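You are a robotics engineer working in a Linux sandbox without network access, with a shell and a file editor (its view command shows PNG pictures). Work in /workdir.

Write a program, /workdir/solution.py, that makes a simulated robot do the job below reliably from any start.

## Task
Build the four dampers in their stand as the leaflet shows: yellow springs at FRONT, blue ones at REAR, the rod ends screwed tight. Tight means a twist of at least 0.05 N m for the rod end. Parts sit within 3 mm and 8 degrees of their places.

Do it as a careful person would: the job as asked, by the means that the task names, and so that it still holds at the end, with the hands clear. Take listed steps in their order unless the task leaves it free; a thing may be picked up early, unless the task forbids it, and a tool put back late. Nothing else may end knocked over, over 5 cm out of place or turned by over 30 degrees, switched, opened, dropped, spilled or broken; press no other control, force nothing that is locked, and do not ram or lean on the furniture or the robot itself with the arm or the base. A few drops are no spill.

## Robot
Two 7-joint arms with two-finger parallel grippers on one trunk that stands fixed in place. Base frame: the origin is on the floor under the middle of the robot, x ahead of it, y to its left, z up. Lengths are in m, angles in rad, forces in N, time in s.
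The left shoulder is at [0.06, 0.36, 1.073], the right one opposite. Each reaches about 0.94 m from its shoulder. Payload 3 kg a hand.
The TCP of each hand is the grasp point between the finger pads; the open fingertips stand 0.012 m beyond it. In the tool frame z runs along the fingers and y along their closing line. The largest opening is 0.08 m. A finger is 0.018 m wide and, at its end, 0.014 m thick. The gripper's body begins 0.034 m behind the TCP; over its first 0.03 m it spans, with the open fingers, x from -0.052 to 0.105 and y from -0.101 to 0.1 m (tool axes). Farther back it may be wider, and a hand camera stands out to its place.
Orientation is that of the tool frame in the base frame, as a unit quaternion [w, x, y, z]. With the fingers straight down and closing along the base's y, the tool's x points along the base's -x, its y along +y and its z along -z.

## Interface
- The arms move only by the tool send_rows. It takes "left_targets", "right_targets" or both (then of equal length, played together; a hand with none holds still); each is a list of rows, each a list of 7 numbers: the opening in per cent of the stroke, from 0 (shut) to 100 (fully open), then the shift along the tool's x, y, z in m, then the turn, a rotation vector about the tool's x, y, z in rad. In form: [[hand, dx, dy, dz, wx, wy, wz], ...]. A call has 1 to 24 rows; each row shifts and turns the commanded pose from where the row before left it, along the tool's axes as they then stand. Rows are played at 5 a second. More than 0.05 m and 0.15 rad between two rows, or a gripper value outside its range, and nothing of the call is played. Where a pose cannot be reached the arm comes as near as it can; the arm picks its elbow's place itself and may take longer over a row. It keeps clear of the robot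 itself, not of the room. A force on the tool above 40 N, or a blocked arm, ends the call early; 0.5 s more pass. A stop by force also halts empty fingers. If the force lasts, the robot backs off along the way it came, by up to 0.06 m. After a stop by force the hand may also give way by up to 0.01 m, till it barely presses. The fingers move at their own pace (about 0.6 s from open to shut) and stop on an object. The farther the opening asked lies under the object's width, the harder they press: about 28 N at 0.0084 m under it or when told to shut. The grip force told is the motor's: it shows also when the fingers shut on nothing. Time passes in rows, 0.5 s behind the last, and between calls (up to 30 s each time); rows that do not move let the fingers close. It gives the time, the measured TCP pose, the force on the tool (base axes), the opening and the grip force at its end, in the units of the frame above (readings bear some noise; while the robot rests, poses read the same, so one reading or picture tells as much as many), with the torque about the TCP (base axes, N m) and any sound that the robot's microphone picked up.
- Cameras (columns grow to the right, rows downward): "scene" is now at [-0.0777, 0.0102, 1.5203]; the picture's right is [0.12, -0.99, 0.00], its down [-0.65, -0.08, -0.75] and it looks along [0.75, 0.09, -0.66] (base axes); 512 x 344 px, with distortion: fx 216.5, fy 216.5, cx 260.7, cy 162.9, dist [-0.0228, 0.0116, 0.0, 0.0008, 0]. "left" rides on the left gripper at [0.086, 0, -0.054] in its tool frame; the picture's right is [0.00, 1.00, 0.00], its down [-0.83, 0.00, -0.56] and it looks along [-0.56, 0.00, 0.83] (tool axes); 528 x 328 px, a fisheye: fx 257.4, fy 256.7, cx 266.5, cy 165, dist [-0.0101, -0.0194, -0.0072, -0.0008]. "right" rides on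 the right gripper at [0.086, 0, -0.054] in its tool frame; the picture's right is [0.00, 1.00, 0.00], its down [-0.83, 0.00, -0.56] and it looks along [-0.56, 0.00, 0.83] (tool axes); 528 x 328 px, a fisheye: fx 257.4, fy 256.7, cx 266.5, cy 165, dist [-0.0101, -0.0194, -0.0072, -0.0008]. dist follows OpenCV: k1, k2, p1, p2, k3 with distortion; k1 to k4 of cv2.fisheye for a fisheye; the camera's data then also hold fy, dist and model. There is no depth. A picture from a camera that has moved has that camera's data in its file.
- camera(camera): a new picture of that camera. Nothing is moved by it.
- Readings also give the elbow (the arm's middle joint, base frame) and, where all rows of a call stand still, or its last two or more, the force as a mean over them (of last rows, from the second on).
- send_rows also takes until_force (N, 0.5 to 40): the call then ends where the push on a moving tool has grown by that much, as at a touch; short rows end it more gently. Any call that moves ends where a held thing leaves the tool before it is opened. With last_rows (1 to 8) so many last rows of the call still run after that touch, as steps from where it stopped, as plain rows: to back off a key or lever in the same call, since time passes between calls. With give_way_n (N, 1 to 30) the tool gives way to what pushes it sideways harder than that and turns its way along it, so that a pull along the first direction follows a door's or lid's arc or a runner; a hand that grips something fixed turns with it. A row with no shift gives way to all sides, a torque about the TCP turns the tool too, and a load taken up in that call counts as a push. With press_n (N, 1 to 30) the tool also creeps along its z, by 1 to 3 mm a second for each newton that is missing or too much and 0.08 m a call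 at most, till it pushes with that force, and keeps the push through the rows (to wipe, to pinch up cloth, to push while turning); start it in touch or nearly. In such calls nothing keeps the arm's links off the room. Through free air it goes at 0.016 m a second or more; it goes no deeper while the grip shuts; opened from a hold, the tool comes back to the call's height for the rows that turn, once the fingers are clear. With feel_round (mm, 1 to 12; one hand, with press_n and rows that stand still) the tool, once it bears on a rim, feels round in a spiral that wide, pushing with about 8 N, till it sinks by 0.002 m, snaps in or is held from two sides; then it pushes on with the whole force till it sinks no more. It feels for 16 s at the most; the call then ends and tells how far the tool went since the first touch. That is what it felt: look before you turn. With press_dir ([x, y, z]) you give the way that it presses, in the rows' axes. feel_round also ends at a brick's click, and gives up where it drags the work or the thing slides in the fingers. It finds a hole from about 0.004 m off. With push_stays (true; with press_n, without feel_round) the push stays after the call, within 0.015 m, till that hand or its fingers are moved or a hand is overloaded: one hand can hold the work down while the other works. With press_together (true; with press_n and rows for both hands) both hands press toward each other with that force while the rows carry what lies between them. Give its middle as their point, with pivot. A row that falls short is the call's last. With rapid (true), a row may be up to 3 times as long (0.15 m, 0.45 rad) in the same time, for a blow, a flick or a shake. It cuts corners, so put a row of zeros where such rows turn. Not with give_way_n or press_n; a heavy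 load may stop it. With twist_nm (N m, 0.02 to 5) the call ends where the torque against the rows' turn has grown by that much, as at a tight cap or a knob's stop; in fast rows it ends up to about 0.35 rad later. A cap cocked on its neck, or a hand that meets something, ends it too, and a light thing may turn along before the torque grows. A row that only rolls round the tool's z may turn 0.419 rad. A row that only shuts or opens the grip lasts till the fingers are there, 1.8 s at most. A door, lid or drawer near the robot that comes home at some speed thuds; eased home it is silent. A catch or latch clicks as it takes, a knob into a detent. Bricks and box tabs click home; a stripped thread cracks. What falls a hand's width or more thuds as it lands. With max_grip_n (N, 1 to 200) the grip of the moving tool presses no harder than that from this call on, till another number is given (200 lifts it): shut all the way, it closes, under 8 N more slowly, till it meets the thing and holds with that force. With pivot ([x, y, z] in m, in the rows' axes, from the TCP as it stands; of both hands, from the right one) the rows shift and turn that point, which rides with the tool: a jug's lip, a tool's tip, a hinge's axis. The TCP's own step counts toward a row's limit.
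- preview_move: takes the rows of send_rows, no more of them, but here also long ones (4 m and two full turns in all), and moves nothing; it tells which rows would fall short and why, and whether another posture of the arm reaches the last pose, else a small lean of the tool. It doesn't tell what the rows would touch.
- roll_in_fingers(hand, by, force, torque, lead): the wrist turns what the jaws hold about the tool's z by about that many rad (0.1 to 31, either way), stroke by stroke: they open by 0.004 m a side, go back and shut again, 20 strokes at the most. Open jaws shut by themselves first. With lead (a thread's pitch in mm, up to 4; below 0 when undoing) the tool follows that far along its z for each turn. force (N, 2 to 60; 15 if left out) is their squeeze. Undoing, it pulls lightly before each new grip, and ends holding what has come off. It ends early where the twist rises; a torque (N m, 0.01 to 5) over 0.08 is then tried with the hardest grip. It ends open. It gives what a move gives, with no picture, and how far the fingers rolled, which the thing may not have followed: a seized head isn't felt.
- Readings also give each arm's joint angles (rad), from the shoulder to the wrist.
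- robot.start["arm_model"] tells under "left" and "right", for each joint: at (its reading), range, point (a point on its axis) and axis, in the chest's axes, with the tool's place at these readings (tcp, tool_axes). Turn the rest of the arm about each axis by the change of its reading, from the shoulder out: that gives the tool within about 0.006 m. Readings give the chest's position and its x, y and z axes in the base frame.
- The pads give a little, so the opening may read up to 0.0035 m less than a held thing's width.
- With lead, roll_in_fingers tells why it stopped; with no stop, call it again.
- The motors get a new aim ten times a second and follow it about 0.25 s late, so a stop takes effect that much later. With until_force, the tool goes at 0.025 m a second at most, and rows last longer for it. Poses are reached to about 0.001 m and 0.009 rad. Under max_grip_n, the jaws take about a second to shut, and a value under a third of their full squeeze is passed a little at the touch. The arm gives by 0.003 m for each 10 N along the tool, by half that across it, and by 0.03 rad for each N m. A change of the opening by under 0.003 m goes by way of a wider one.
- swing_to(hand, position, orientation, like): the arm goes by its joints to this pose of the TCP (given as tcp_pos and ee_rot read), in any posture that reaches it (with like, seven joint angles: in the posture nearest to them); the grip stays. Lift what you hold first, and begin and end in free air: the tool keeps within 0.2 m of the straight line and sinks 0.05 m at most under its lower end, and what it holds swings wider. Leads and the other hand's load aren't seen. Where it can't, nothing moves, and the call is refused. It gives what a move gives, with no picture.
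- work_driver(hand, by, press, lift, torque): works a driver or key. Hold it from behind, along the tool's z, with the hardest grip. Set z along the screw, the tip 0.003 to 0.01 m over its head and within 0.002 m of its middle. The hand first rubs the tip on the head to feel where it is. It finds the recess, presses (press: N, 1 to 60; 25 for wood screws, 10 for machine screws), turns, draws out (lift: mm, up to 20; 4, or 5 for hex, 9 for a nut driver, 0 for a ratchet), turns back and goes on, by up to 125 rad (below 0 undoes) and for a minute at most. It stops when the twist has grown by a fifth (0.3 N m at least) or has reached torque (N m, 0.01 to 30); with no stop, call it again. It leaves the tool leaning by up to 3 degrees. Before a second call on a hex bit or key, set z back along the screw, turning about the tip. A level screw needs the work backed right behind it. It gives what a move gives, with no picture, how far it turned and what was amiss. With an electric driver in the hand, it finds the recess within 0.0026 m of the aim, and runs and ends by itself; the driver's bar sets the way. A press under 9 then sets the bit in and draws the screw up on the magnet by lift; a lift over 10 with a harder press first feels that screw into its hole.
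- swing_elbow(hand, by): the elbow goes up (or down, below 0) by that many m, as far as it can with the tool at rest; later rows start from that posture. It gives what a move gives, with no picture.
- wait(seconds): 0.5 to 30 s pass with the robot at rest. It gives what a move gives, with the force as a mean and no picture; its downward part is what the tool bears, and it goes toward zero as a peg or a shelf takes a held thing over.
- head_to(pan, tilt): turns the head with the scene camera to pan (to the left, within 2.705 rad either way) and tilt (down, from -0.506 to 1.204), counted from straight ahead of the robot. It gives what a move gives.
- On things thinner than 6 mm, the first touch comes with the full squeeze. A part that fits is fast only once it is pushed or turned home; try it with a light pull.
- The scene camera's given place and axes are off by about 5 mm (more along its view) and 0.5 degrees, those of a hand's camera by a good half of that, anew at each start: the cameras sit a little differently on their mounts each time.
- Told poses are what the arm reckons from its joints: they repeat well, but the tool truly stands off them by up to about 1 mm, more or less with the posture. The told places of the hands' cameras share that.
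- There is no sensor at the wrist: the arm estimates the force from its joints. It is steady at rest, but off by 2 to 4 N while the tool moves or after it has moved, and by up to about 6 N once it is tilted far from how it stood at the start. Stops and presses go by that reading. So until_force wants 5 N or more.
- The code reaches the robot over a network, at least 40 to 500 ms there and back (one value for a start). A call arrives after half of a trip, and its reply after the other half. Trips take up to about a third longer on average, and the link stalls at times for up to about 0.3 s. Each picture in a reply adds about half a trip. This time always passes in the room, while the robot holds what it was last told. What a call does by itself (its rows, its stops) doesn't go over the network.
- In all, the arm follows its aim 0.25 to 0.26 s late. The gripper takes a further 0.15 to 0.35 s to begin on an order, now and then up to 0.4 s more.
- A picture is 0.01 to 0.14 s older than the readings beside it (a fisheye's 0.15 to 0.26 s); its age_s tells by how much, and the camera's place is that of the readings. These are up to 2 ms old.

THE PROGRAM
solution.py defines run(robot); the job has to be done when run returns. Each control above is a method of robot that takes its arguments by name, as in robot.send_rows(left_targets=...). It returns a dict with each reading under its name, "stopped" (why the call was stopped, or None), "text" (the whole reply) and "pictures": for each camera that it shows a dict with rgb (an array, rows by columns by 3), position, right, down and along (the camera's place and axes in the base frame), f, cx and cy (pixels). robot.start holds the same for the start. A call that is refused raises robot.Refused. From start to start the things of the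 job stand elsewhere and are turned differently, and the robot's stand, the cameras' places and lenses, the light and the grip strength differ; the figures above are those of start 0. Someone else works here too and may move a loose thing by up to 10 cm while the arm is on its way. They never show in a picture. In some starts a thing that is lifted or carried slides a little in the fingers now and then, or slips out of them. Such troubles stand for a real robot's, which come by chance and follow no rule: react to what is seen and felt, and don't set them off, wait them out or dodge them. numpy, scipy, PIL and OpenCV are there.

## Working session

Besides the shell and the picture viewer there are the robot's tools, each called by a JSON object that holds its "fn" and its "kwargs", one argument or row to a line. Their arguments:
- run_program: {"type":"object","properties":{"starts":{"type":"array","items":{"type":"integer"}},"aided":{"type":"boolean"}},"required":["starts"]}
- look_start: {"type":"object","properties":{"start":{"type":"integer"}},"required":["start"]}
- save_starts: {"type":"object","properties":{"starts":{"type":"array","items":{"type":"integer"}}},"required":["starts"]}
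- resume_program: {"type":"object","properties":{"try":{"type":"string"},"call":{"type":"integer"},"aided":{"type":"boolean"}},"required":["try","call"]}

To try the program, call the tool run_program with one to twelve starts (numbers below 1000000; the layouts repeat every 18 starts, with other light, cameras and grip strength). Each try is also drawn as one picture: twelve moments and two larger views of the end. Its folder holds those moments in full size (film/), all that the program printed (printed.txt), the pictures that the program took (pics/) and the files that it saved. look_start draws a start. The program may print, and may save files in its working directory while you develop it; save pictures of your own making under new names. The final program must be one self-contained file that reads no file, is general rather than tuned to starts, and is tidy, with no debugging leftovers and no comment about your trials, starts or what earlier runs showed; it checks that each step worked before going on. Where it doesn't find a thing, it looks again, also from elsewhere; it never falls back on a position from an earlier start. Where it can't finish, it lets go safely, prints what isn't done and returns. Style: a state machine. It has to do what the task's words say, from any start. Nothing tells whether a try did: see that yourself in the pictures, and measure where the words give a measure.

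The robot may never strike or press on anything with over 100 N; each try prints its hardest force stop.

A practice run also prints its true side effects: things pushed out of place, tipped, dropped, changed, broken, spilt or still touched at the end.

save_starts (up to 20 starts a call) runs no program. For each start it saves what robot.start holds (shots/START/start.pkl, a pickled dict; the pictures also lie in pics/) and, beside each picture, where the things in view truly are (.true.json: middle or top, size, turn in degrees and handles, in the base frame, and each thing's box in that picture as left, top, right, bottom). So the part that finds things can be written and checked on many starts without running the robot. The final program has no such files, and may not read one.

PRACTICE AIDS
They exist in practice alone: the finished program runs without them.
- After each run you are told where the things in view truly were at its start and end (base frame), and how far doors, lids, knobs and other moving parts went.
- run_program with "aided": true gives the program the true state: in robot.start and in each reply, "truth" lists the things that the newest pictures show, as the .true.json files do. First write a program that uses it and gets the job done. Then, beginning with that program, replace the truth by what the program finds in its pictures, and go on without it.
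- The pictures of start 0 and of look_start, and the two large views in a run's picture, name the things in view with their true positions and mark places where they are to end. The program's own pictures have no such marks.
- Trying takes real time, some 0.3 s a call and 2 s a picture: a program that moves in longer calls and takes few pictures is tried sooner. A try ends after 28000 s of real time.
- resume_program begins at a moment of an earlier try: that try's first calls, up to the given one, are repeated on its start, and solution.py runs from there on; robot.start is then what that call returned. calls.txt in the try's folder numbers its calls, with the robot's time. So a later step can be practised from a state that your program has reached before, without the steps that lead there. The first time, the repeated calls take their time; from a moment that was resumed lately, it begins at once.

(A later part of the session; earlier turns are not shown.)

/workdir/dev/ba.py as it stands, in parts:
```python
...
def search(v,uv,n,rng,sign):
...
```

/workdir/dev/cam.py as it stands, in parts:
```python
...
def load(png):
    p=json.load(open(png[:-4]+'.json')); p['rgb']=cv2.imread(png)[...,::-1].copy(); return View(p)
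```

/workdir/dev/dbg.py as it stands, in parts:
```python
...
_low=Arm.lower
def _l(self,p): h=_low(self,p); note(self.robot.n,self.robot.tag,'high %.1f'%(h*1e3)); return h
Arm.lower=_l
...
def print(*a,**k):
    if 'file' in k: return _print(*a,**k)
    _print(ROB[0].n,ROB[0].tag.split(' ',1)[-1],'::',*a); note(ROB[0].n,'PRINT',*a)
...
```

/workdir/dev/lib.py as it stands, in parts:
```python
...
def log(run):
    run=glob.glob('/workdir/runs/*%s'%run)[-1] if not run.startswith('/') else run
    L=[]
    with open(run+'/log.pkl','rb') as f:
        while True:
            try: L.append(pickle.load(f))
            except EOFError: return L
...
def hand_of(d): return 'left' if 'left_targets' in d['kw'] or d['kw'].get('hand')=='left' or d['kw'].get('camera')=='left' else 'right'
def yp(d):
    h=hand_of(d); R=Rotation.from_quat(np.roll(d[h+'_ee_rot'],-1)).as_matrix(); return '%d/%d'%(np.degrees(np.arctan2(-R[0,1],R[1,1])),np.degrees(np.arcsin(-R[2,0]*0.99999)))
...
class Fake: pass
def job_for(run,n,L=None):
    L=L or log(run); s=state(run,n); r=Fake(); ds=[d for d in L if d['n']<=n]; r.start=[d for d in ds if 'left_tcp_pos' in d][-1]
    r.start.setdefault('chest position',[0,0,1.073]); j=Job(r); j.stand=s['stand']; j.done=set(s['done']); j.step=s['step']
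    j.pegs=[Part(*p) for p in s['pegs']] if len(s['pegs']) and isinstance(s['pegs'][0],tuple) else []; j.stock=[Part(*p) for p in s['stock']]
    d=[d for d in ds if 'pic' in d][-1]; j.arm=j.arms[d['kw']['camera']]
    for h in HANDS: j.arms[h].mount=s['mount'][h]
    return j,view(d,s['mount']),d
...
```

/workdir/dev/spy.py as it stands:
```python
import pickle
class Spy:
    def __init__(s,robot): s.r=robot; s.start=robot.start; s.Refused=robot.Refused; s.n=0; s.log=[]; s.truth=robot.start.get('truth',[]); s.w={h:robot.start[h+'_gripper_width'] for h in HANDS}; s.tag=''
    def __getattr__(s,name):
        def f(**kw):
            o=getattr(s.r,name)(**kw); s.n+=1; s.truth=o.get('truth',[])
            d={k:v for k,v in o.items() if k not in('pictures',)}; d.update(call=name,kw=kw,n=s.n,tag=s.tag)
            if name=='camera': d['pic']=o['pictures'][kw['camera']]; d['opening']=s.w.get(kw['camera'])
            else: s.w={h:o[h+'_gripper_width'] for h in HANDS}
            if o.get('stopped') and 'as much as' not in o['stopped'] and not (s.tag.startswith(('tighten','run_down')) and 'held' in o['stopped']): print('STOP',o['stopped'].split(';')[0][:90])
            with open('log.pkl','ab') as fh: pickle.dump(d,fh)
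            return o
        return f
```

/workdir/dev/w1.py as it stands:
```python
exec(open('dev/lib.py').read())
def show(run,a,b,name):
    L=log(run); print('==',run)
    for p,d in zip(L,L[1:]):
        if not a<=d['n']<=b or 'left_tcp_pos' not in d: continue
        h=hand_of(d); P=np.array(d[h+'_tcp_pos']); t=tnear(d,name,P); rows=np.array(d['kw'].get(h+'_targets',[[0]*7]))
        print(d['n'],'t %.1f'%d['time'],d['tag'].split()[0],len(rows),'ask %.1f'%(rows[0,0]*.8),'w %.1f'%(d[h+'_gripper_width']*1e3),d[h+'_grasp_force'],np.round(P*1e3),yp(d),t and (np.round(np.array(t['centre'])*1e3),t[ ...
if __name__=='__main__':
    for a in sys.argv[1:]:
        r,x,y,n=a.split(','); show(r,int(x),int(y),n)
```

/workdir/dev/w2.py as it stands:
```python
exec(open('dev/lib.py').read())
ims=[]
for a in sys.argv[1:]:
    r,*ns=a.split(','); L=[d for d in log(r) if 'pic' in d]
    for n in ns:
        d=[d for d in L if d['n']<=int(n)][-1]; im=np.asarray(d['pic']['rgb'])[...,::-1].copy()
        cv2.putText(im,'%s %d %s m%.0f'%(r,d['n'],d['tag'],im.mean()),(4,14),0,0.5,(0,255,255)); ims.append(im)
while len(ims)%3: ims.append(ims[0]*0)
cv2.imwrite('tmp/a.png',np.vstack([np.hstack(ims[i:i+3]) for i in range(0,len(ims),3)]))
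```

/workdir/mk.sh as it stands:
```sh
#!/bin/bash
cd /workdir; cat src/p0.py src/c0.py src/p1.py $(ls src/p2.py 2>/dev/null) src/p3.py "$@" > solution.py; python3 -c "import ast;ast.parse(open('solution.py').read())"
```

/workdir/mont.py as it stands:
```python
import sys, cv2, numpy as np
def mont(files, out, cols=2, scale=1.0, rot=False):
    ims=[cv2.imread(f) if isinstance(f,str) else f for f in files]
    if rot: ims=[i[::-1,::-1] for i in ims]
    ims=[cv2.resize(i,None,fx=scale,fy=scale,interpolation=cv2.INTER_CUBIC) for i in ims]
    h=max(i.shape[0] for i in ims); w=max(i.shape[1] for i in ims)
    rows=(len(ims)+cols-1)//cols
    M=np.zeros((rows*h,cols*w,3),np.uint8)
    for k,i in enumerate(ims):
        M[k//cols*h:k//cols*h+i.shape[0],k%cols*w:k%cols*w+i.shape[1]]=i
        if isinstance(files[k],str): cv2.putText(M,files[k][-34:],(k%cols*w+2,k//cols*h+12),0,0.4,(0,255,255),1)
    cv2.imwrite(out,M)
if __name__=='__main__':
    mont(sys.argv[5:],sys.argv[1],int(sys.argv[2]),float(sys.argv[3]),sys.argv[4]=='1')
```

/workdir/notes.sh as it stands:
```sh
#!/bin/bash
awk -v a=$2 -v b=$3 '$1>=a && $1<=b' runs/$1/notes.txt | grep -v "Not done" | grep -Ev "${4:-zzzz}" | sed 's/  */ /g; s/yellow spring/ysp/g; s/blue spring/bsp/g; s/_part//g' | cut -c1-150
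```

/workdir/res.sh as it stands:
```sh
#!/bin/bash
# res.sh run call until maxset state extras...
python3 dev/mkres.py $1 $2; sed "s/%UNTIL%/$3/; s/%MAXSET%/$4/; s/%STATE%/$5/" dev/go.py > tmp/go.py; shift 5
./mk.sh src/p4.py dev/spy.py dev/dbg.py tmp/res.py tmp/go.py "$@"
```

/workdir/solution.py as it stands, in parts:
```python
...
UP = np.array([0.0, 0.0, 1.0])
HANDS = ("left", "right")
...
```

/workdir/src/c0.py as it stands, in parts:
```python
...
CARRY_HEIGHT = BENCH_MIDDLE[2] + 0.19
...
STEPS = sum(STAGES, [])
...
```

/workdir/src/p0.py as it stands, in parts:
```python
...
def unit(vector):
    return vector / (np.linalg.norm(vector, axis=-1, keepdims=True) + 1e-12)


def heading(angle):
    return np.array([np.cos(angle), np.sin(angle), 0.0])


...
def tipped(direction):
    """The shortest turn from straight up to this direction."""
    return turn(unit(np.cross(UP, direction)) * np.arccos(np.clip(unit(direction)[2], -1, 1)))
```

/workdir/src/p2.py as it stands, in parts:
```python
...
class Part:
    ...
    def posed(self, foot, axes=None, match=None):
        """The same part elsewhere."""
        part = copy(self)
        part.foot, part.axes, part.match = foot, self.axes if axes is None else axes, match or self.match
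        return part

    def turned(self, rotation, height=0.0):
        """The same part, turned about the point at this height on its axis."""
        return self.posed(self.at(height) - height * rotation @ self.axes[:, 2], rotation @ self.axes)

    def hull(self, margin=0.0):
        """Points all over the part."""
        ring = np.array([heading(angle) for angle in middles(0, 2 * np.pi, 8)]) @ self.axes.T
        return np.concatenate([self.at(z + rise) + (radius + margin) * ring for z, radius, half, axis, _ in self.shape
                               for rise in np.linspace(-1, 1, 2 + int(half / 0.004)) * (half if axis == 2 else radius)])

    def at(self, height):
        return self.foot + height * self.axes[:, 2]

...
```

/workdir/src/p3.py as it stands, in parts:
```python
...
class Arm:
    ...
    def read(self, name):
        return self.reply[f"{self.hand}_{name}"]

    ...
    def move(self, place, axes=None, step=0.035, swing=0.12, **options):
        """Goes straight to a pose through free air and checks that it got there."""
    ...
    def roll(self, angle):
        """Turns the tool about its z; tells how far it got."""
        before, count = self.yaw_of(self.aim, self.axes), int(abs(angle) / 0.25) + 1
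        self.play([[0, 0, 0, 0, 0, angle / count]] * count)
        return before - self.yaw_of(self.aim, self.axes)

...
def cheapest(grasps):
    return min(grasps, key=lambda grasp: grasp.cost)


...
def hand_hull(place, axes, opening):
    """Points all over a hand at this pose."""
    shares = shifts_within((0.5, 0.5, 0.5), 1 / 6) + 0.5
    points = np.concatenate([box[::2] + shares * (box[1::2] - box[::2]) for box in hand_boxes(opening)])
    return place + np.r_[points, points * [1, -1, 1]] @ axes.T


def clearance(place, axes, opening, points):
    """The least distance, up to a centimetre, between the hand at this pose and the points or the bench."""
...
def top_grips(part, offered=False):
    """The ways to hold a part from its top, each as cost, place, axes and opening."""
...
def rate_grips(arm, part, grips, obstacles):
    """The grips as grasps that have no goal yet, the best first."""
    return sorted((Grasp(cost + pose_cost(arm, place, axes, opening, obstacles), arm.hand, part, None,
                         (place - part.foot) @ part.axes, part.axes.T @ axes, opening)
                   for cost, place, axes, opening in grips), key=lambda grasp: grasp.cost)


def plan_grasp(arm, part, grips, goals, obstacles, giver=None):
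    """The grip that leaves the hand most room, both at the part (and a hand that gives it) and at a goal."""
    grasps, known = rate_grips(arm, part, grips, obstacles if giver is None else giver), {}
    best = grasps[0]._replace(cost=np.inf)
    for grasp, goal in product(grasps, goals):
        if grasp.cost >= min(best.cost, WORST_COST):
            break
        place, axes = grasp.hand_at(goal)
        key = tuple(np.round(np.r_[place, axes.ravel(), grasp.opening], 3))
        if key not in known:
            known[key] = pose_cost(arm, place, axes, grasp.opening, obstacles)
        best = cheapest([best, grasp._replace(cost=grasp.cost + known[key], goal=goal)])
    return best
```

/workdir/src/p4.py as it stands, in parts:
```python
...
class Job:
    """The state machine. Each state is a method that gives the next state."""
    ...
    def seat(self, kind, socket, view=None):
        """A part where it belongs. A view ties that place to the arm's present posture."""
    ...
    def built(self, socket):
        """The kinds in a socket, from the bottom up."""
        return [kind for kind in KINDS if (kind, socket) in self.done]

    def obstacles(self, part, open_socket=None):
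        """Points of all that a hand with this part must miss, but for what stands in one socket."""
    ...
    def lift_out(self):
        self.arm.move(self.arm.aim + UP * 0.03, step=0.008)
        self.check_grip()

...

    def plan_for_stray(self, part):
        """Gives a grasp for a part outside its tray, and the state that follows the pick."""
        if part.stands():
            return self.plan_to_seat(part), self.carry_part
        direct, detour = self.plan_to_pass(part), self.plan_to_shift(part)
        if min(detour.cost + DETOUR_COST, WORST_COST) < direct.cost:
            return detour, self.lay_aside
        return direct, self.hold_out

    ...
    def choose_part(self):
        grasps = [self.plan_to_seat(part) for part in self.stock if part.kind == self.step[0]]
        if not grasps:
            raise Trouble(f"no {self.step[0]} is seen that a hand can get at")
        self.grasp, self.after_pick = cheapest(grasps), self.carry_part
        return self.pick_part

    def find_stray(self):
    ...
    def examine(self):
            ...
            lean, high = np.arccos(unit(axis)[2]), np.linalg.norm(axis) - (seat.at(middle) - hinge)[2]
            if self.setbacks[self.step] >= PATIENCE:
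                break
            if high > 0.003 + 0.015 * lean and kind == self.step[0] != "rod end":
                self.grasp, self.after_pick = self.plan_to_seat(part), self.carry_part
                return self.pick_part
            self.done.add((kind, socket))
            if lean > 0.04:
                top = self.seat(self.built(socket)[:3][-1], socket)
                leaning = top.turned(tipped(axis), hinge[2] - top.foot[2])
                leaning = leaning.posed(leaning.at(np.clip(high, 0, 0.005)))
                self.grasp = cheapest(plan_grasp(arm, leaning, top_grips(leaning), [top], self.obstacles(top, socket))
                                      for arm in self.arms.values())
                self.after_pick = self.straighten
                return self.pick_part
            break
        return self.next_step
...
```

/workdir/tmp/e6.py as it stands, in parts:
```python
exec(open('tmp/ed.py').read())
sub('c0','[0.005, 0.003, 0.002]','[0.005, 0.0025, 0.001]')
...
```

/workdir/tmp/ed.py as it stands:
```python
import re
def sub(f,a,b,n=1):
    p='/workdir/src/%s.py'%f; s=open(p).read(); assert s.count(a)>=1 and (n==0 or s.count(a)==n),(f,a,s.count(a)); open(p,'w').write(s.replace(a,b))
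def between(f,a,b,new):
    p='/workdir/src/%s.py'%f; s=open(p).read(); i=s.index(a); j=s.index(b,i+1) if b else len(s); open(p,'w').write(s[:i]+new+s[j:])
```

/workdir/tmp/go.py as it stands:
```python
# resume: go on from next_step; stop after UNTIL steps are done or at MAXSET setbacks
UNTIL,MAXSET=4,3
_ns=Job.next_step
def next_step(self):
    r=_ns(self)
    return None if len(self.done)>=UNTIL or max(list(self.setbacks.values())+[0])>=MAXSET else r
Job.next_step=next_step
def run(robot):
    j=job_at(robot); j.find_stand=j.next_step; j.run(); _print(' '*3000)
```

```bash
cd /workdir && cat > tmp/e.py <<'E'
exec(open('tmp/ed.py').read())
sub('p4','''        self.arm.move(self.arm.aim + UP * 0.03, step=0.008)
''','''        self.arm.move(np.r_[self.arm.aim[:2], min(self.arm.aim[2] + 0.03, CARRY_HEIGHT)], step=0.008)
''')
E
python3 tmp/e.py; python3 dev/v8.py 1 "body,yellow spring" 10; ./res.sh 047_start19 336 4 4 recover
```

```text
body | (865,50 b-28 l98) linf/17 0+0s | (644,399 b24 l80) l2/0 0+1s | (817,209 b163 l80) l46/3 0+1s | (791,302 b-117 l80) l223/4 0+1s | (622,338 b-9 l98) l3/1 0+1s | (676,-111 b103 l98) r2/2 0+1s | (678,0 b-111 l80) l6/2 0+1s | (673,108 b-83 l98) l331/3 0+1s | (654,412 b131 l80) linf/3 0+1s | (621,143 b114 l98) r2/2 0+1s
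yellow spring | (870,97 b-24 l89) l51/43 0+0s | (872,36 b113 l89) linf/inf 1+0s | (658,364 b93 l89) l3/2 0+1s | (879,23 b37 l89) linf/inf 1+0s | (825,219 b158 l89) l5/4 1+1s | (607,121 b-139 l89) r1/3 0+2s | (635,2 b106 l89) r2/2 0+2s | (821,205 b71 l89) l3/3 0+1s | (751,295 b-58 l89) l2/2 0+1s | (609,-15 b160 l89) r1/3 0+2s
```

{"fn": "resume_program", "kwargs": {
  "try": "047_start19",
  "call": 336,
  "aided": true
}}

```text
start 19: the program crashed; ended at 910 s after 109 calls; force stops 0; side effects: sk body2 is still touched; picture: runs/048_start19/film.png
truly, at the start (base frame, m): damper body middle [0.837, 0.321, 0.793], turned -98.0 degrees; damper spring middle [0.734, 0.309, 0.778], turned -126.0 degrees; spring cup middle [0.824, -0.196, 0.758], turned -72.0 degrees; damper body middle [0.831, 0.277, 0.793], turned -98.0 degrees; damper spring middle [0.682, 0.237, 0.778], turned -126.0 degrees; spring cup middle [0.837, -0.238, 0.758], turned -72.0 degrees; damper body middle [0.825, 0.234, 0.793], turned -98.0 degrees; damper spring middle [0.656, 0.202, 0.778], turned -126.0 degrees; spring cup middle [0.851, -0.28, 0.758], turned -72.0 degrees; damper body middle [0.82, 0.19, 0.793], turned -98.0 degrees; damper spring middle [0.708, 0.273, 0.778], turned -126.0 degrees; spring cup middle [0.864, -0.322, 0.758], turned -72.0 degrees; rod end middle [0.782, -0.209, 0.765], turned -72.0 degrees; rod end middle [0.795, -0.251, 0.765], turned -72.0 degrees; rod end middle [0.809, -0.293, 0.765], turned -72.0 degrees; rod end middle [0.822, -0.335, 0.765], turned -72.0 degrees
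truly, at the end (base frame, m): damper body middle [0.765, -0.05, 0.797], turned -90.0 degrees; damper spring middle [0.734, 0.309, 0.778], turned -126.0 degrees; spring cup middle [0.824, -0.196, 0.758], turned -72.0 degrees; damper body middle [0.765, 0.006, 0.797], turned -90.0 degrees; damper spring middle [0.682, 0.237, 0.778], turned -126.0 degrees; spring cup middle [0.837, -0.238, 0.758], turned -72.0 degrees; damper body middle [0.766, 0.119, 0.813], turned -91.0 degrees; damper spring middle [0.656, 0.202, 0.778], turned -126.0 degrees; spring cup middle [0.851, -0.28, 0.758], turned -72.0 degrees; damper body middle [0.765, 0.062, 0.797], turned -89.0 degrees; damper spring middle [0.708, 0.273, 0.778], turned -126.0 degrees; rod end middle [0.782, -0.209, 0.765], turned -72.0 degrees; rod end middle [0.795, -0.251, 0.765], turned -72.0 degrees; rod end middle [0.809, -0.293, 0.765], turned -72.0 degrees; damper nest middle [0.828, 0.255, 0.748], turned -98.0 degrees; spring block middle [0.695, 0.255, 0.751], turned -126.0 degrees
Traceback (most recent call last):
  File "solution.py", line 1575, in run
    j=job_at(robot); j.find_stand=j.recover; j.run(); _print(' '*3000)
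                                             ~~~~~^^
  File "solution.py", line 899, in run
    state = state()
  File "solution.py", line 1512, in g
    pre=self.held; r=f(self,*a,**k)
                     ~^^^^^^^^^^^^^
  File "solution.py", line 1290, in insert_part
    high = arm.lower(place, entry * (kind == "body"))
TypeError: _l() takes 2 positional arguments but 3 were given
```

```bash
cd /workdir && sed -i 's/def _l(self,p): h=_low(self,p)/def _l(self,*p): h=_low(self,*p)/' dev/dbg.py; ./notes.sh 048_start19 0 999 "xxx" | cut -c1-180 | tail -12; cat > tmp/t.py <<'E'
exec(open('dev/lib.py').read())
for d in log('048_start19'):
    if d['tag'].startswith(('take_over','hold')) and 'left_elbow' in d and hand_of(d)=='left': print(d['n'],d['call'],d['left_elbow'],d['left_joint angles'],d['left_tcp_pos'])
E
python3 tmp/t.py; ./res.sh 047_start17 375 6 4 recover
```

```text
365 pick body 0 pick fit body m 0.77 [753.8 161.1 767.2] yaw -151 lean 105 err [-1 1 1] y-71 t105
369 pick body 0 GRASP lay_aside left [753.8 161.1 767.2] cost 5.4 open 61 -22/-5 -139/-5 [ 651.4 -131.4 766.1] w 21.3
377 lay_aside body 0 high -1.1
407 find_stray body 0 measure_stray fit body m 0.66 [ 619. -122.2 757.8] yaw 38 lean 98 err [-1 1 1] y126 t97
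407 find_stray body 0 GRASP hold_out right [ 619. -122.2 757.8] cost 0.5 open 28 37/0 90/89 [650. 31.9 930.4] w 80.1
410 pick body 0 pick fit body m 0.41 [ 619.4 -121.9 757.8] yaw 37 lean 98 err [0 1 1] y126 t97
416 pick body 0 GRASP hold_out right [ 619.4 -121.9 757.8] cost 0.5 open 28 37/0 90/89 [650. 31.9 930.4] w 16.8
421 hold_out body 0 measure_lug fit body m 0.63 [650.1 30.8 929.3] yaw 11 lean 10 err [0 1 0] y-169 t7
427 take_over body 0 take_over fit body m 0.56 [649.4 33.2 929.9] yaw 11 lean 6 err [-1 1 1] y-169 t7
432 take_over body 0 GRASP hold_out left [649.4 33.2 929.9] cost 0.7 open 28 -8/0 69/0 [765.3 119.5 749. ] w 16.8
443 insert body 0 find_in_fingers fit body m 0.77 [764. 119.8 790.3] yaw 90 lean 1 err [ 0 -1 0] y-91 t0
443 insert body 0 held [-0.9 0.9 65.7] lean 1.0 err [ 0 -1 0] y-91 t0
422 send_rows [0.231, 0.3099, 1.347] [0.098, 0.333, 0.407, 1.628, -0.005, 1.141, -1.817] [0.6486, 0.053, 1.0879]
424 send_rows [0.2281, 0.3049, 1.348] [0.171, 0.325, 0.321, 1.634, 0.024, 1.129, -1.105] [0.6494, 0.0537, 1.0862]
426 send_rows [0.225, 0.2991, 1.3481] [0.248, 0.319, 0.234, 1.632, 0.054, 1.133, -0.353] [0.6491, 0.0529, 1.086]
428 send_rows [0.2248, 0.292, 1.3468] [0.319, 0.323, 0.159, 1.614, 0.056, 1.155, 0.295] [0.6492, 0.0526, 1.0865]
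429 send_rows [0.239, 0.2849, 1.3359] [0.33, 0.382, 0.161, 1.689, 0.047, 1.021, 0.3] [0.6498, 0.0436, 1.0249]
430 send_rows [0.2459, 0.2809, 1.33] [0.335, 0.414, 0.161, 1.719, 0.044, 0.96, 0.302] [0.6492, 0.0403, 0.9957]
431 send_rows [0.2459, 0.2809, 1.33] [0.335, 0.414, 0.161, 1.719, 0.044, 0.96, 0.302] [0.6493, 0.0403, 0.9959]
432 send_rows [0.2459, 0.2809, 1.33] [0.335, 0.414, 0.161, 1.719, 0.044, 0.96, 0.302] [0.6493, 0.0403, 0.9959]
```

{"fn": "resume_program", "kwargs": {
  "try": "047_start17",
  "call": 375,
  "aided": true
}}

```text
start 17: the program ran to its end; ended at 874 s after 78 calls; force stops 0; side effects: none; picture: runs/049_start17/film.png
truly, at the start (base frame, m): damper body middle [0.812, 0.399, 0.793], turned -66.0 degrees; damper spring middle [0.65, 0.326, 0.778], turned -62.0 degrees; spring cup middle [0.809, -0.14, 0.758], turned -95.0 degrees; damper body middle [0.83, 0.359, 0.793], turned -66.0 degrees; damper spring middle [0.692, 0.249, 0.778], turned -62.0 degrees; spring cup middle [0.806, -0.184, 0.758], turned -95.0 degrees; damper body middle [0.848, 0.319, 0.793], turned -66.0 degrees; damper spring middle [0.712, 0.21, 0.778], turned -62.0 degrees; spring cup middle [0.802, -0.227, 0.758], turned -95.0 degrees; damper body middle [0.866, 0.279, 0.793], turned -66.0 degrees; damper spring middle [0.671, 0.287, 0.778], turned -62.0 degrees; spring cup middle [0.798, -0.271, 0.758], turned -95.0 degrees; rod end middle [0.766, -0.136, 0.765], turned -95.0 degrees; rod end middle [0.762, -0.18, 0.765], turned -95.0 degrees; rod end middle [0.758, -0.224, 0.765], turned -95.0 degrees; rod end middle [0.755, -0.268, 0.765], turned -95.0 degrees
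truly, at the end (base frame, m): damper body middle [0.765, -0.049, 0.797], turned -90.0 degrees; damper spring middle [0.764, 0.118, 0.804], turned -11.0 degrees; spring cup middle [0.809, -0.14, 0.758], turned -95.0 degrees; damper body middle [0.765, 0.006, 0.797], turned -90.0 degrees; damper spring middle [0.765, 0.063, 0.804], turned -146.0 degrees; spring cup middle [0.806, -0.184, 0.758], turned -95.0 degrees; damper body middle [0.765, 0.063, 0.797], turned -90.0 degrees; damper spring middle [0.712, 0.21, 0.778], turned -62.0 degrees; spring cup middle [0.802, -0.227, 0.758], turned -95.0 degrees; damper body middle [0.765, 0.119, 0.797], turned -90.0 degrees; damper spring middle [0.671, 0.287, 0.778], turned -62.0 degrees; spring cup middle [0.798, -0.271, 0.758], turned -95.0 degrees; rod end middle [0.766, -0.136, 0.765], turned -95.0 degrees; rod end middle [0.762, -0.18, 0.765], turned -95.0 degrees; rod end middle [0.758, -0.224, 0.765], turned -95.0 degrees; rod end middle [0.755, -0.268, 0.765], turned -95.0 degrees
```

```bash
cd /workdir && ./notes.sh 049_start17 0 999 "xxx" | cut -c1-180 | tail -22
```

```text
383 examine ysp 0 find_on_damper fit ysp m 0.98 [772.2 110.8 782. ] yaw 87 lean 27 err [1 1 1] y-9 t25
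386 pick ysp 0 pick fit ysp m 0.82 [773.6 110.2 780.7] yaw 88 lean 24 err [1 1 0] y-9 t25
388 PRINT pick: the left hand did not get to [0.8 0.1 0.8]
396 examine ysp 0 find_on_damper fit cup m 0.54 [786.3 97.6 816.5] yaw 89 lean 25 err [-21 236 64] y-95 t0
396 examine ysp 0 find_on_damper fit ysp m 0.96 [773.9 110.5 780.9] yaw 88 lean 25 err [1 0 0] y-9 t25
399 pick ysp 0 pick fit ysp m 0.99 [773. 110. 780.5] yaw 87 lean 25 err [0 0 0] y-9 t25
401 PRINT pick: the left hand did not get to [0.8 0.1 0.8]
409 examine ysp 0 find_on_damper fit cup m 0.53 [785.8 97. 816.6] yaw 91 lean 26 err [-21 236 64] y-95 t0
409 examine ysp 0 find_on_damper fit ysp m 0.92 [772.5 111. 781.6] yaw 86 lean 28 err [1 0 0] y-9 t25
412 pick ysp 0 pick fit ysp m 0.99 [773.8 109.8 780.6] yaw 88 lean 24 err [1 0 0] y-9 t25
414 PRINT pick: the left hand did not get to [0.8 0.1 0.8]
422 examine ysp 0 find_on_damper fit cup m 0.54 [786.2 97. 816.7] yaw 92 lean 23 err [-21 236 64] y-95 t0
422 examine ysp 0 find_on_damper fit ysp m 0.97 [772.4 110.6 781.6] yaw 87 lean 27 err [1 0 0] y-9 t25
425 pick ysp 0 pick fit ysp m 0.99 [773.2 110.6 780.6] yaw 88 lean 24 err [0 1 0] y-9 t25
427 PRINT pick: the left hand did not get to [0.8 0.1 0.8]
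435 examine ysp 0 find_on_damper fit cup m 0.53 [785.3 97.4 817.4] yaw 90 lean 26 err [-21 236 65] y-95 t0
435 examine ysp 0 find_on_damper fit ysp m 0.97 [773.5 110.8 781.5] yaw 88 lean 25 err [1 1 1] y-9 t25
438 pick ysp 0 pick fit ysp m 0.99 [774. 110. 780.6] yaw 88 lean 24 err [1 0 0] y-9 t25
442 pick ysp 0 GRASP straighten left [774. 110. 780.6] cost 79.9 open 34 15/12 20/22 [765.6 118.7 778. ] w 22.9
444 straighten ysp 0 high 0.7
453 examine ysp 0 find_on_damper fit cup m 0.55 [765.4 118. 818.7] yaw 85 lean 1 err [-44 258 67] y-95 t0
453 examine ysp 0 find_on_damper fit ysp m 0.98 [765. 118.7 777.6] yaw 97 lean 1 err [ 1 0 -1] y-11 t0
```

```bash
cd /workdir && cat > tmp/t.py <<'E'
exec(open('dev/lib.py').read())
L=log('049_start17'); j,v,d=job_for('047_start17',383); j.done.add(('yellow spring',0))
for d in L:
    if d['n'] in (388,401,414,427,441):
        R=Rotation.from_quat(np.roll(d['left_ee_rot'],-1)).as_matrix(); p=np.array(d['left_tcp_pos'])
        H=hand_hull(p,R,0.034)
        print(d['n'],p*1e3,yp(d),d['left_contact_force'],'nb %.1f'%(1e3*clearance(p,R,0.034,np.r_[j.seat('yellow spring',1).hull(),j.seat('body',1).hull()])),'all %.1f'%(1e3*clearance(p,R,0.034,j.obstacles(j.seat('body',0),0))),H[H[:,0].argmax()]*1e3)
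E
python3 tmp/t.py
```

```text
388 [790.   95.8 836.1] -67/6 [-0.7, 0.9, 2.9] nb 2.7 all 2.7 [901.49 130.71 921.18]
401 [790.7  94.7 838.7] -58/5 [-0.5, 0.4, 1.7] nb 0.9 all 0.9 [892.65 141.88 929.63]
414 [791.4  92.8 838.9] -58/5 [-0.4, 0.8, 4.6] nb 0.7 all 0.7 [892.8  139.88 930.5 ]
427 [791.   93.4 838.9] -58/5 [-0.7, 2.5, 3.5] nb 0.8 all 0.8 [892.25 140.92 930.43]
441 [786.4  97.4 820.6] 18/12 [0.2, 0.1, 1.5] nb -1.5 all -1.5 [838.21  23.11 903.04]
```

```bash
cd /workdir && cat > tmp/e.py <<'E'
exec(open('tmp/ed.py').read())
sub('p3','''def plan_grasp(arm, part, grips, goals, obstacles, giver=None):
    """The grip that leaves the hand most room, both at the part (and a hand that gives it) and at a goal."""
    grasps, known = rate_grips(arm, part, grips, obstacles if giver is None else giver), {}''','''def plan_grasp(arm, part, grips, goals, obstacles, at_part=None):
    """The grip that leaves the hand most room at the part, where there may be other obstacles, and at a goal."""
    grasps, known = rate_grips(arm, part, grips, obstacles if at_part is None else at_part), {}''')
between('p4','''                top = self.seat(self.built(socket)[:3][-1], socket)''','''                return self.pick_part
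            break''','''                self.grasp, self.after_pick = self.plan_to_straighten(hinge, axis, high), self.straighten
''')
sub('p4','''    def plan_for_stray(self''','''    def plan_to_straighten(self, hinge, axis, high):
        """Plans to take the step's damper by its top; it leans along this axis and has risen by so much."""
        socket = self.step[1]
        top = self.seat(self.built(socket)[:3][-1], socket)
        leaning, obstacles = top.turned(tipped(axis), hinge[2] - top.foot[2]), self.obstacles(top, socket)
        leaning = leaning.posed(leaning.at(np.clip(high, 0, 0.005)))
        on_the_way = np.concatenate([obstacles - back * unit(axis) for back in (0, 0.01, 0.02, 0.03)])
        return cheapest(plan_grasp(arm, leaning, top_grips(leaning), [top], obstacles, on_the_way)
                        for arm in self.arms.values())

    def plan_for_stray(self''')
E
python3 tmp/e.py; sed -n '/def examine/,/def straighten/p' src/p4.py; cat > dev/v9.py <<'E'
exec(open('dev/lib.py').read())
r=Fake(); r.start=pickle.load(open('shots/0/start.pkl','rb')); j=Job(r); j.stand={h:np.array([.765,.0347,.76,0]) for h in HANDS}
for nst,lean in ((1,22),(2,25),(4,22),(4,11)):
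  j.done=set(STEPS[:4*nst])
  for socket in range(4):
    j.step=('x',socket)
    print(nst,socket,*['%3.0f'%j.plan_to_straighten(j.seat('body',socket).at(0.0055),UP+np.tan(np.radians(lean))*heading(np.radians(ang)),lean/6000).cost for ang in np.arange(0,360,45)])
E
python3 dev/v9.py
```

```text
    def examine(self):
        """Finds out what the step's socket holds, whether that is seated and whether it stands upright."""
        socket = self.step[1]
        self.use(self.hand_for(self.seat("body", socket).foot))
        hinge = self.seat("body", socket).at(0.0055)
        views = self.look_round(hinge)
        kinds = [kind for kind in KINDS if (kind, socket) in STEPS][:len(self.built(socket)) + 1]
        for kind in reversed(kinds):
            seat = self.seat(kind, socket)
            part, middle = find_on_damper(views, seat, hinge), seat.length / 2
            if not (part.confirmed() if (kind, socket) in self.done else part.clear()):
                self.done -= {(kind, socket), ("tightening", socket)}
                continue
            axis = part.at(middle) - hinge
            lean, high = np.arccos(unit(axis)[2]), np.linalg.norm(axis) - (seat.at(middle) - hinge)[2]
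            if self.setbacks[self.step] >= PATIENCE:
                break
            if high > 0.003 + 0.015 * lean and kind == self.step[0] != "rod end":
                self.grasp, self.after_pick = self.plan_to_seat(part), self.carry_part
                return self.pick_part
            self.done.add((kind, socket))
            if lean > 0.04:
                self.grasp, self.after_pick = self.plan_to_straighten(hinge, axis, high), self.straighten
                return self.pick_part
            break
        return self.next_step

    def straighten(self):
1 0   1   1   1   1   1   2   2   2
1 1   1   2   3   1   1   2   2   2
1 2   2   3   2   1   1   1   2   4
1 3   1   3   2   2   1   1   1   1
2 0   1   1   2   1   1   2   3   7
2 1   1   2   6   1   1   2   3  11
2 2 inf   3   5   1   1   1   7   4
2 3   1  10   3   2   1   1   2   1
4 0   1   1   1   1   1   1   3   7
4 1   2   3  33   1   1   2   3  85
4 2   4   5   6   1   1   1  20   7
4 3   1  18   3   2   1   1   1   1
4 0   0   0   0   0   0   1   1   1
4 1   0   1   1   0   0   1   1   1
4 2   1   2   1   1   1   1   1   2
4 3   1   1   1   1   0   0   0   0
```

```bash
cd /workdir && ./mk.sh src/p4.py dev/spy.py dev/dbg.py; df -h /workdir | tail -1; du -sh runs
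```

```text
/dev/vda        252G  7.0G   75G   9% /
3.9G	runs
```

{"fn": "run_program", "kwargs": {
  "starts": [31,32,33,34],
  "aided": true
}}

```text
start 31: the program ran to its end; ended at 2032 s after 1286 calls; force stops 0; side effects: none; picture: runs/050_start31/film.png
truly, at the start (base frame, m): damper body middle [0.88, 0.319, 0.793], turned -108.0 degrees; damper spring middle [0.74, 0.41, 0.778], turned -116.0 degrees; spring cup middle [0.688, -0.091, 0.758], turned -87.0 degrees; damper body middle [0.866, 0.278, 0.793], turned -108.0 degrees; damper spring middle [0.7, 0.331, 0.778], turned -116.0 degrees; spring cup middle [0.69, -0.135, 0.758], turned -87.0 degrees; damper body middle [0.853, 0.236, 0.793], turned -108.0 degrees; damper spring middle [0.681, 0.291, 0.778], turned -116.0 degrees; spring cup middle [0.692, -0.179, 0.758], turned -87.0 degrees; damper body middle [0.839, 0.194, 0.793], turned -108.0 degrees; damper spring middle [0.72, 0.37, 0.778], turned -116.0 degrees; spring cup middle [0.694, -0.223, 0.758], turned -87.0 degrees; rod end middle [0.644, -0.093, 0.765], turned -87.0 degrees; rod end middle [0.646, -0.137, 0.765], turned -87.0 degrees; rod end middle [0.648, -0.181, 0.765], turned -87.0 degrees; rod end middle [0.65, -0.225, 0.765], turned -87.0 degrees
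truly, at the end (base frame, m): damper body middle [0.765, -0.049, 0.797], turned -95.0 degrees; damper spring middle [0.764, 0.062, 0.804], turned -134.0 degrees; spring cup middle [0.765, 0.119, 0.832], turned -95.0 degrees; damper body middle [0.765, 0.063, 0.797], turned -95.0 degrees; damper spring middle [0.765, 0.119, 0.804], turned -136.0 degrees; spring cup middle [0.765, 0.063, 0.832], turned -99.0 degrees; damper body middle [0.765, 0.119, 0.797], turned -95.0 degrees; damper spring middle [0.764, 0.007, 0.804], turned -138.0 degrees; spring cup middle [0.765, -0.049, 0.832], turned -97.0 degrees; damper body middle [0.765, 0.007, 0.797], turned -95.0 degrees; damper spring middle [0.765, -0.048, 0.804], turned -137.0 degrees; spring cup middle [0.765, 0.007, 0.832], turned -48.0 degrees; rod end middle [0.765, 0.063, 0.852], turned 174.0 degrees; rod end middle [0.765, -0.049, 0.852], turned 151.0 degrees; rod end middle [0.765, 0.119, 0.852], turned 166.0 degrees; rod end middle [0.765, 0.007, 0.852], turned -31.0 degrees

start 32: the program ran to its end; ended at 2102 s after 1253 calls; force stops 0; side effects: none; picture: runs/050_start32/film.png
truly, at the start (base frame, m): damper body middle [0.853, 0.402, 0.793], turned -72.0 degrees; damper spring middle [0.626, 0.266, 0.778], turned -93.0 degrees; spring cup middle [0.755, -0.23, 0.758], turned -112.0 degrees; damper body middle [0.867, 0.36, 0.793], turned -72.0 degrees; damper spring middle [0.622, 0.178, 0.778], turned -93.0 degrees; spring cup middle [0.739, -0.271, 0.758], turned -112.0 degrees; damper body middle [0.881, 0.319, 0.793], turned -72.0 degrees; damper spring middle [0.62, 0.134, 0.778], turned -93.0 degrees; spring cup middle [0.722, -0.312, 0.758], turned -112.0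 degrees; damper body middle [0.895, 0.277, 0.793], turned -72.0 degrees; damper spring middle [0.624, 0.222, 0.778], turned -93.0 degrees; spring cup middle [0.706, -0.353, 0.758], turned -112.0 degrees; rod end middle [0.714, -0.214, 0.765], turned -112.0 degrees; rod end middle [0.698, -0.255, 0.765], turned -112.0 degrees; rod end middle [0.681, -0.296, 0.765], turned -112.0 degrees; rod end middle [0.665, -0.337, 0.765], turned -112.0 degrees
truly, at the end (base frame, m): damper body middle [0.765, -0.049, 0.797], turned -95.0 degrees; damper spring middle [0.765, 0.064, 0.804], turned -131.0 degrees; spring cup middle [0.766, 0.119, 0.832], turned -106.0 degrees; damper body middle [0.765, 0.007, 0.797], turned -95.0 degrees; damper spring middle [0.766, 0.119, 0.804], turned -136.0 degrees; spring cup middle [0.765, 0.063, 0.832], turned -112.0 degrees; damper body middle [0.765, 0.063, 0.797], turned -95.0 degrees; damper spring middle [0.766, 0.007, 0.804], turned -105.0 degrees; spring cup middle [0.765, 0.007, 0.832], turned -138.0 degrees; damper body middle [0.765, 0.119, 0.797], turned -95.0 degrees; damper spring middle [0.765, -0.05, 0.804], turned -116.0 degrees; spring cup middle [0.765, -0.05, 0.832], turned -111.0 degrees; rod end middle [0.765, 0.063, 0.852], turned 159.0 degrees; rod end middle [0.765, 0.007, 0.852], turned 131.0 degrees; rod end middle [0.765, 0.119, 0.852], turned 168.0 degrees; rod end middle [0.765, -0.049, 0.852], turned 137.0 degrees

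start 33: the program ran to its end; ended at 2699 s after 1555 calls; force stops 1, the hardest at 40 N; side effects: none; picture: runs/050_start33/film.png
truly, at the start (base frame, m): damper body middle [0.775, 0.371, 0.793], turned -66.0 degrees; damper spring middle [0.672, 0.242, 0.778], turned -88.0 degrees; spring cup middle [0.657, -0.125, 0.758], turned -73.0 degrees; damper body middle [0.793, 0.331, 0.793], turned -66.0 degrees; damper spring middle [0.675, 0.154, 0.778], turned -88.0 degrees; spring cup middle [0.67, -0.167, 0.758], turned -73.0 degrees; damper body middle [0.811, 0.291, 0.793], turned -66.0 degrees; damper spring middle [0.677, 0.11, 0.778], turned -88.0 degrees; spring cup middle [0.683, -0.209, 0.758], turned -73.0 degrees; damper body middle [0.829, 0.251, 0.793], turned -66.0 degrees; damper spring middle [0.674, 0.198, 0.778], turned -88.0 degrees; spring cup middle [0.695, -0.251, 0.758], turned -73.0 degrees; rod end middle [0.615, -0.137, 0.765], turned -73.0 degrees; rod end middle [0.628, -0.18, 0.765], turned -73.0 degrees; rod end middle [0.641, -0.222, 0.765], turned -73.0 degrees; rod end middle [0.653, -0.264, 0.765], turned -73.0 degrees
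truly, at the end (base frame, m): damper body middle [0.765, 0.007, 0.797], turned -95.0 degrees; damper spring middle [0.765, 0.118, 0.804], turned -56.0 degrees; spring cup middle [0.765, -0.05, 0.832], turned -80.0 degrees; damper body middle [0.765, 0.119, 0.797], turned -94.0 degrees; damper spring middle [0.765, 0.062, 0.804], turned -55.0 degrees; spring cup middle [0.765, 0.007, 0.832], turned -47.0 degrees; damper body middle [0.765, -0.049, 0.797], turned 86.0 degrees; damper spring middle [0.765, 0.008, 0.804], turned -96.0 degrees; spring cup middle [0.765, 0.062, 0.832], turned -29.0 degrees; damper body middle [0.765, 0.063, 0.797], turned -94.0 degrees; damper spring middle [0.765, -0.05, 0.804], turned -102.0 degrees; spring cup middle [0.765, 0.118, 0.832], turned -30.0 degrees; rod end middle [0.765, 0.063, 0.852], turned -18.0 degrees; rod end middle [0.765, -0.049, 0.852], turned -38.0 degrees; rod end middle [0.765, 0.007, 0.852], turned -28.0 degrees; rod end middle [0.765, 0.119, 0.852], turned 167.0 degrees

start 34: the program ran to its end; ended at 2123 s after 1308 calls; force stops 0; side effects: none; picture: runs/050_start34/film.png
truly, at the start (base frame, m): damper body middle [0.823, 0.386, 0.793], turned -89.0 degrees; damper spring middle [0.625, 0.297, 0.778], turned -56.0 degrees; spring cup middle [0.669, -0.058, 0.758], turned -61.0 degrees; damper body middle [0.825, 0.342, 0.793], turned -89.0 degrees; damper spring middle [0.675, 0.224, 0.778], turned -56.0 degrees; spring cup middle [0.691, -0.097, 0.758], turned -61.0 degrees; damper body middle [0.826, 0.298, 0.793], turned -89.0 degrees; damper spring middle [0.699, 0.188, 0.778], turned -56.0 degrees; spring cup middle [0.712, -0.135, 0.758], turned -61.0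 degrees; damper body middle [0.827, 0.254, 0.793], turned -89.0 degrees; damper spring middle [0.65, 0.261, 0.778], turned -56.0 degrees; spring cup middle [0.733, -0.174, 0.758], turned -61.0 degrees; rod end middle [0.631, -0.079, 0.765], turned -61.0 degrees; rod end middle [0.652, -0.118, 0.765], turned -61.0 degrees; rod end middle [0.673, -0.156, 0.765], turned -61.0 degrees; rod end middle [0.695, -0.195, 0.765], turned -61.0 degrees
truly, at the end (base frame, m): damper body middle [0.765, -0.049, 0.797], turned -95.0 degrees; damper spring middle [0.764, 0.119, 0.804], turned -94.0 degrees; spring cup middle [0.765, -0.05, 0.832], turned -75.0 degrees; damper body middle [0.765, 0.007, 0.797], turned -95.0 degrees; damper spring middle [0.765, 0.062, 0.804], turned -54.0 degrees; spring cup middle [0.765, 0.007, 0.832], turned -48.0 degrees; damper body middle [0.765, 0.063, 0.797], turned -95.0 degrees; damper spring middle [0.765, 0.006, 0.804], turned -67.0 degrees; spring cup middle [0.764, 0.062, 0.832], turned -25.0 degrees; damper body middle [0.765, 0.119, 0.797], turned -95.0 degrees; damper spring middle [0.766, -0.049, 0.804], turned -79.0 degrees; spring cup middle [0.765, 0.119, 0.832], turned -69.0 degrees; rod end middle [0.765, -0.049, 0.852], turned -47.0 degrees; rod end middle [0.765, 0.119, 0.852], turned -32.0 degrees; rod end middle [0.765, 0.007, 0.852], turned -39.0 degrees; rod end middle [0.765, 0.063, 0.852], turned -23.0 degrees
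```

```bash
cd /workdir; python3 dev/story.py 050 | cut -c1-200 | head -70
```

```text
== runs/050_start31
57 carry: the body slipped out of the fingers -> [765 -40 799] y-90 t12
1286 All four dampers are built and tight.
== runs/050_start32
1253 All four dampers are built and tight.
== runs/050_start33
54 STOP stopped in row 8 (left hand): the held thing left the tool
55 carry: the body slipped out of the fingers -> [748 272 751] y154 t97
85 body 3 ms body m 0.78 [746.1 319.5 758.5] yaw -89 lean 99 err [-1 0 0] y154 t97
85 body 3 GRASP lay_aside left [746.1 319.5 758.5] cost 40.0 open 44 -123/-28 40/-28 [ 637.3 -130.7 758. ] w 79.7
123 body 3 ms body m 0.69 [602.8 -97.9 758.8] yaw 18 lean 99 err [1 0 1] y-67 t97
123 body 3 GRASP hold_out right [602.8 -97.9 758.8] cost 30.5 open 28 17/-17 89/81 [650. 46.1 931.8] w 80.1
128 STOP stopped in row 7 (right hand): the force on the tool passed its limit at 40 N (the reading
133 STOP stopped in row 4 (right hand): the held thing left the tool
134 hold_out: the body slipped out of the fingers -> tray
170 body 3 ms body m 0.72 [599.1 -99. 759.7] yaw 17 lean 100 err [ 0 -1 2] y-69 t97
170 body 3 GRASP lay_aside right [599.1 -99. 759.7] cost 9.1 open 28 17/34 40/34 [613.8 -55.5 758.2] w 79.7
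211 body 2 ms body m 0.66 [615.7 -55.4 757.8] yaw 40 lean 97 err [0 0 2] y-46 t97
211 body 2 GRASP hold_out right [615.7 -55.4 757.8] cost 1.2 open 28 39/0 89/89 [650. 32.4 930.3] w 79.6
332 STOP stopped in row 6 (left hand): the held thing left the tool
332 carry: the body slipped out of the fingers -> [819 -26 754] y-59 t105
370 body 3 ms body m 0.72 [779. -47.2 768.8] yaw 28 lean 106 err [1 0 1] y-59 t105
370 body 3 GRASP lay_aside right [779. -47.2 768.8] cost 12.8 open 44 -6/17 0/17 [612. -51. 768.5] w 79.9
410 body 3 ms body m 0.69 [599.2 -23.4 758.4] yaw -1 lean 99 err [0 0 0] y-81 t97
410 body 3 GRASP hold_out left [599.2 -23.4 758.4] cost 0.5 open 28 -1/0 -90/89 [650. 38.7 930.5] w 80.1
1555 All four dampers are built and tight.
== runs/050_start34
1308 All four dampers are built and tight.
```

```bash
cd /workdir && cat > dev/marg.py <<'E'
import sys,glob,re,collections,numpy as np
M=collections.defaultdict(list); H=collections.defaultdict(list); Lf=[]; S=[]
for pat in sys.argv[1:]:
  for r in sorted(glob.glob('/workdir/runs/%s*'%pat)):
    for l in open(r+'/notes.txt'):
        m=re.search(r' (\w+) (fit|bes) (body|\w+ spring|cup|rod end) m ([-\d.]+)',l)
        if m: M[m[1],m[2],m[3].split()[-1]].append((float(m[4]),r[-2:]+'@'+l.split()[0]))
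        m=re.search(r'insert_part (.*) \d high ([-\d.]+)',l)
        if m: H[m[1].split()[-1]].append(float(m[2]))
        m=re.search(r'lifted (\w+)',l)
        if m: Lf.append(m[1][0])
        m=re.search(r'inspect.* sunk ([-\d.]+)',l)
        if m: S.append(float(m[1]))
for k,v in sorted(M.items()): x=[a for a,_ in v]; print(*k,len(x),np.round(np.percentile(x,[0,10,50,100]),2),min(v)[1])
for k,v in H.items(): print(k,len(v),np.round(np.percentile(v,[0,10,50,90,100]),1),[x for x in v if x>1.8])
print(''.join(Lf),S and (min(S),max(S)))
E
python3 dev/marg.py 050; python3 dev/w1.py 050_start33,124,134,body | cut -c1-160; python3 dev/w2.py 050_start33,119,121,126
```

```text
check_part bes body 15 [0.6  0.61 0.66 0.73] 33@260
check_part bes cup 16 [0.66 0.88 0.99 1.  ] 34@328
check_part bes end 16 [0.86 0.92 0.98 1.  ] 31@506
check_part bes spring 16 [1. 1. 1. 1.] 31@198
find_in_fingers fit body 15 [0.66 0.69 0.77 0.84] 33@273
find_in_fingers fit cup 16 [0.17 0.26 0.56 0.76] 31@311
find_in_fingers fit end 24 [0.27 0.4  0.48 0.84] 34@409
find_in_fingers fit spring 16 [0.81 0.88 0.99 1.  ] 33@523
find_on_damper fit body 5 [0.25 0.25 0.29 0.58] 33@142
find_on_damper fit spring 1 [0. 0. 0. 0.] 31@85
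measure_eye fit end 32 [0.8  0.83 0.89 0.93] 34@1298
measure_lug fit body 2 [0.61 0.62 0.64 0.66] 33@424
measure_stray fit body 6 [0.66 0.68 0.7  0.78] 33@211
measure_stray fit cup 6 [0.45 0.46 0.5  0.65] 34@267
next_seat fit end 236 [0.36 0.48 0.66 1.  ] 34@671
pick_part fit body 23 [0.36 0.5  0.73 0.86] 33@214
pick_part fit cup 16 [0.79 0.9  0.96 0.99] 31@278
pick_part fit end 16 [0.83 0.84 0.92 1.  ] 33@646
pick_part fit spring 16 [0.97 1.   1.   1.  ] 32@161
run_down bes end 212 [0.89 0.92 0.99 1.  ] 31@1020
take_over fit body 2 [0.55 0.55 0.55 0.55] 33@229
body 15 [-0.7 -0.4  0.1  0.7  2. ] [2.0]
spring 16 [-0.7 -0.6 -0.2  0.6  0.9] []
cup 16 [-0.8 -0.2  0.5  2.2  2.6] [2.6, 2.1, 2.3, 2.0]
end 40 [-1.1 -0.7  0.   3.6  4. ] [3.4, 3.8, 3.6, 4.0, 3.5, 3.8, 3.9, 2.9]
TTTTTTTTFTTTTTTTT (3.5, 4.7)
== 050_start33
124 t 254.7 pick_part 9 ask 28.0 w 28.2 0.1 [640. -86. 930.] 17/-17 (array([647., -83., 750.]), -67.0, 97)  
125 t 257.4 pick_part 10 ask 28.0 w 28.2 0.1 [641. -86. 804.] 17/-17 (array([647., -83., 750.]), -67.0, 97)  
127 t 258.8 pick_part 2 ask 28.0 w 28.2 0.1 [640. -86. 792.] 17/-17 (array([647., -83., 750.]), -67.0, 97)  
128 t 260.8 pick_part 7 ask 28.0 w 28.2 0.1 [641. -85. 767.] 17/-17 (array([647., -83., 750.]), -67.0, 97) STOP 
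129 t 261.9 pick_part 2 ask 28.0 w 28.1 0.0 [641. -86. 767.] 17/-16 (array([647., -83., 750.]), -67.0, 97)  
130 t 263.1 pick_part 2 ask 28.0 w 28.1 0.1 [641. -86. 767.] 17/-16 (array([647., -83., 750.]), -67.0, 97)  
131 t 264.2 pick_part 2 ask 28.0 w 28.2 0.0 [641. -86. 767.] 17/-16 (array([647., -83., 750.]), -67.0, 97)  
132 t 266.9 pick_part 8 ask 9.0 w 15.1 23.6 [642. -86. 768.] 17/-16 (array([647., -84., 750.]), -68.0, 97)  
133 t 268.2 hold_out 5 ask 9.0 w 8.3 0.0 [639. -87. 775.] 17/-17 (array([644., -84., 750.]), -69.0, 97) STOP 
134 t 269.7 hold_out 4 ask 9.0 w 8.3 0.1 [640. -86. 794.] 17/-17 (array([644., -84., 750.]), -69.0, 97)  
```

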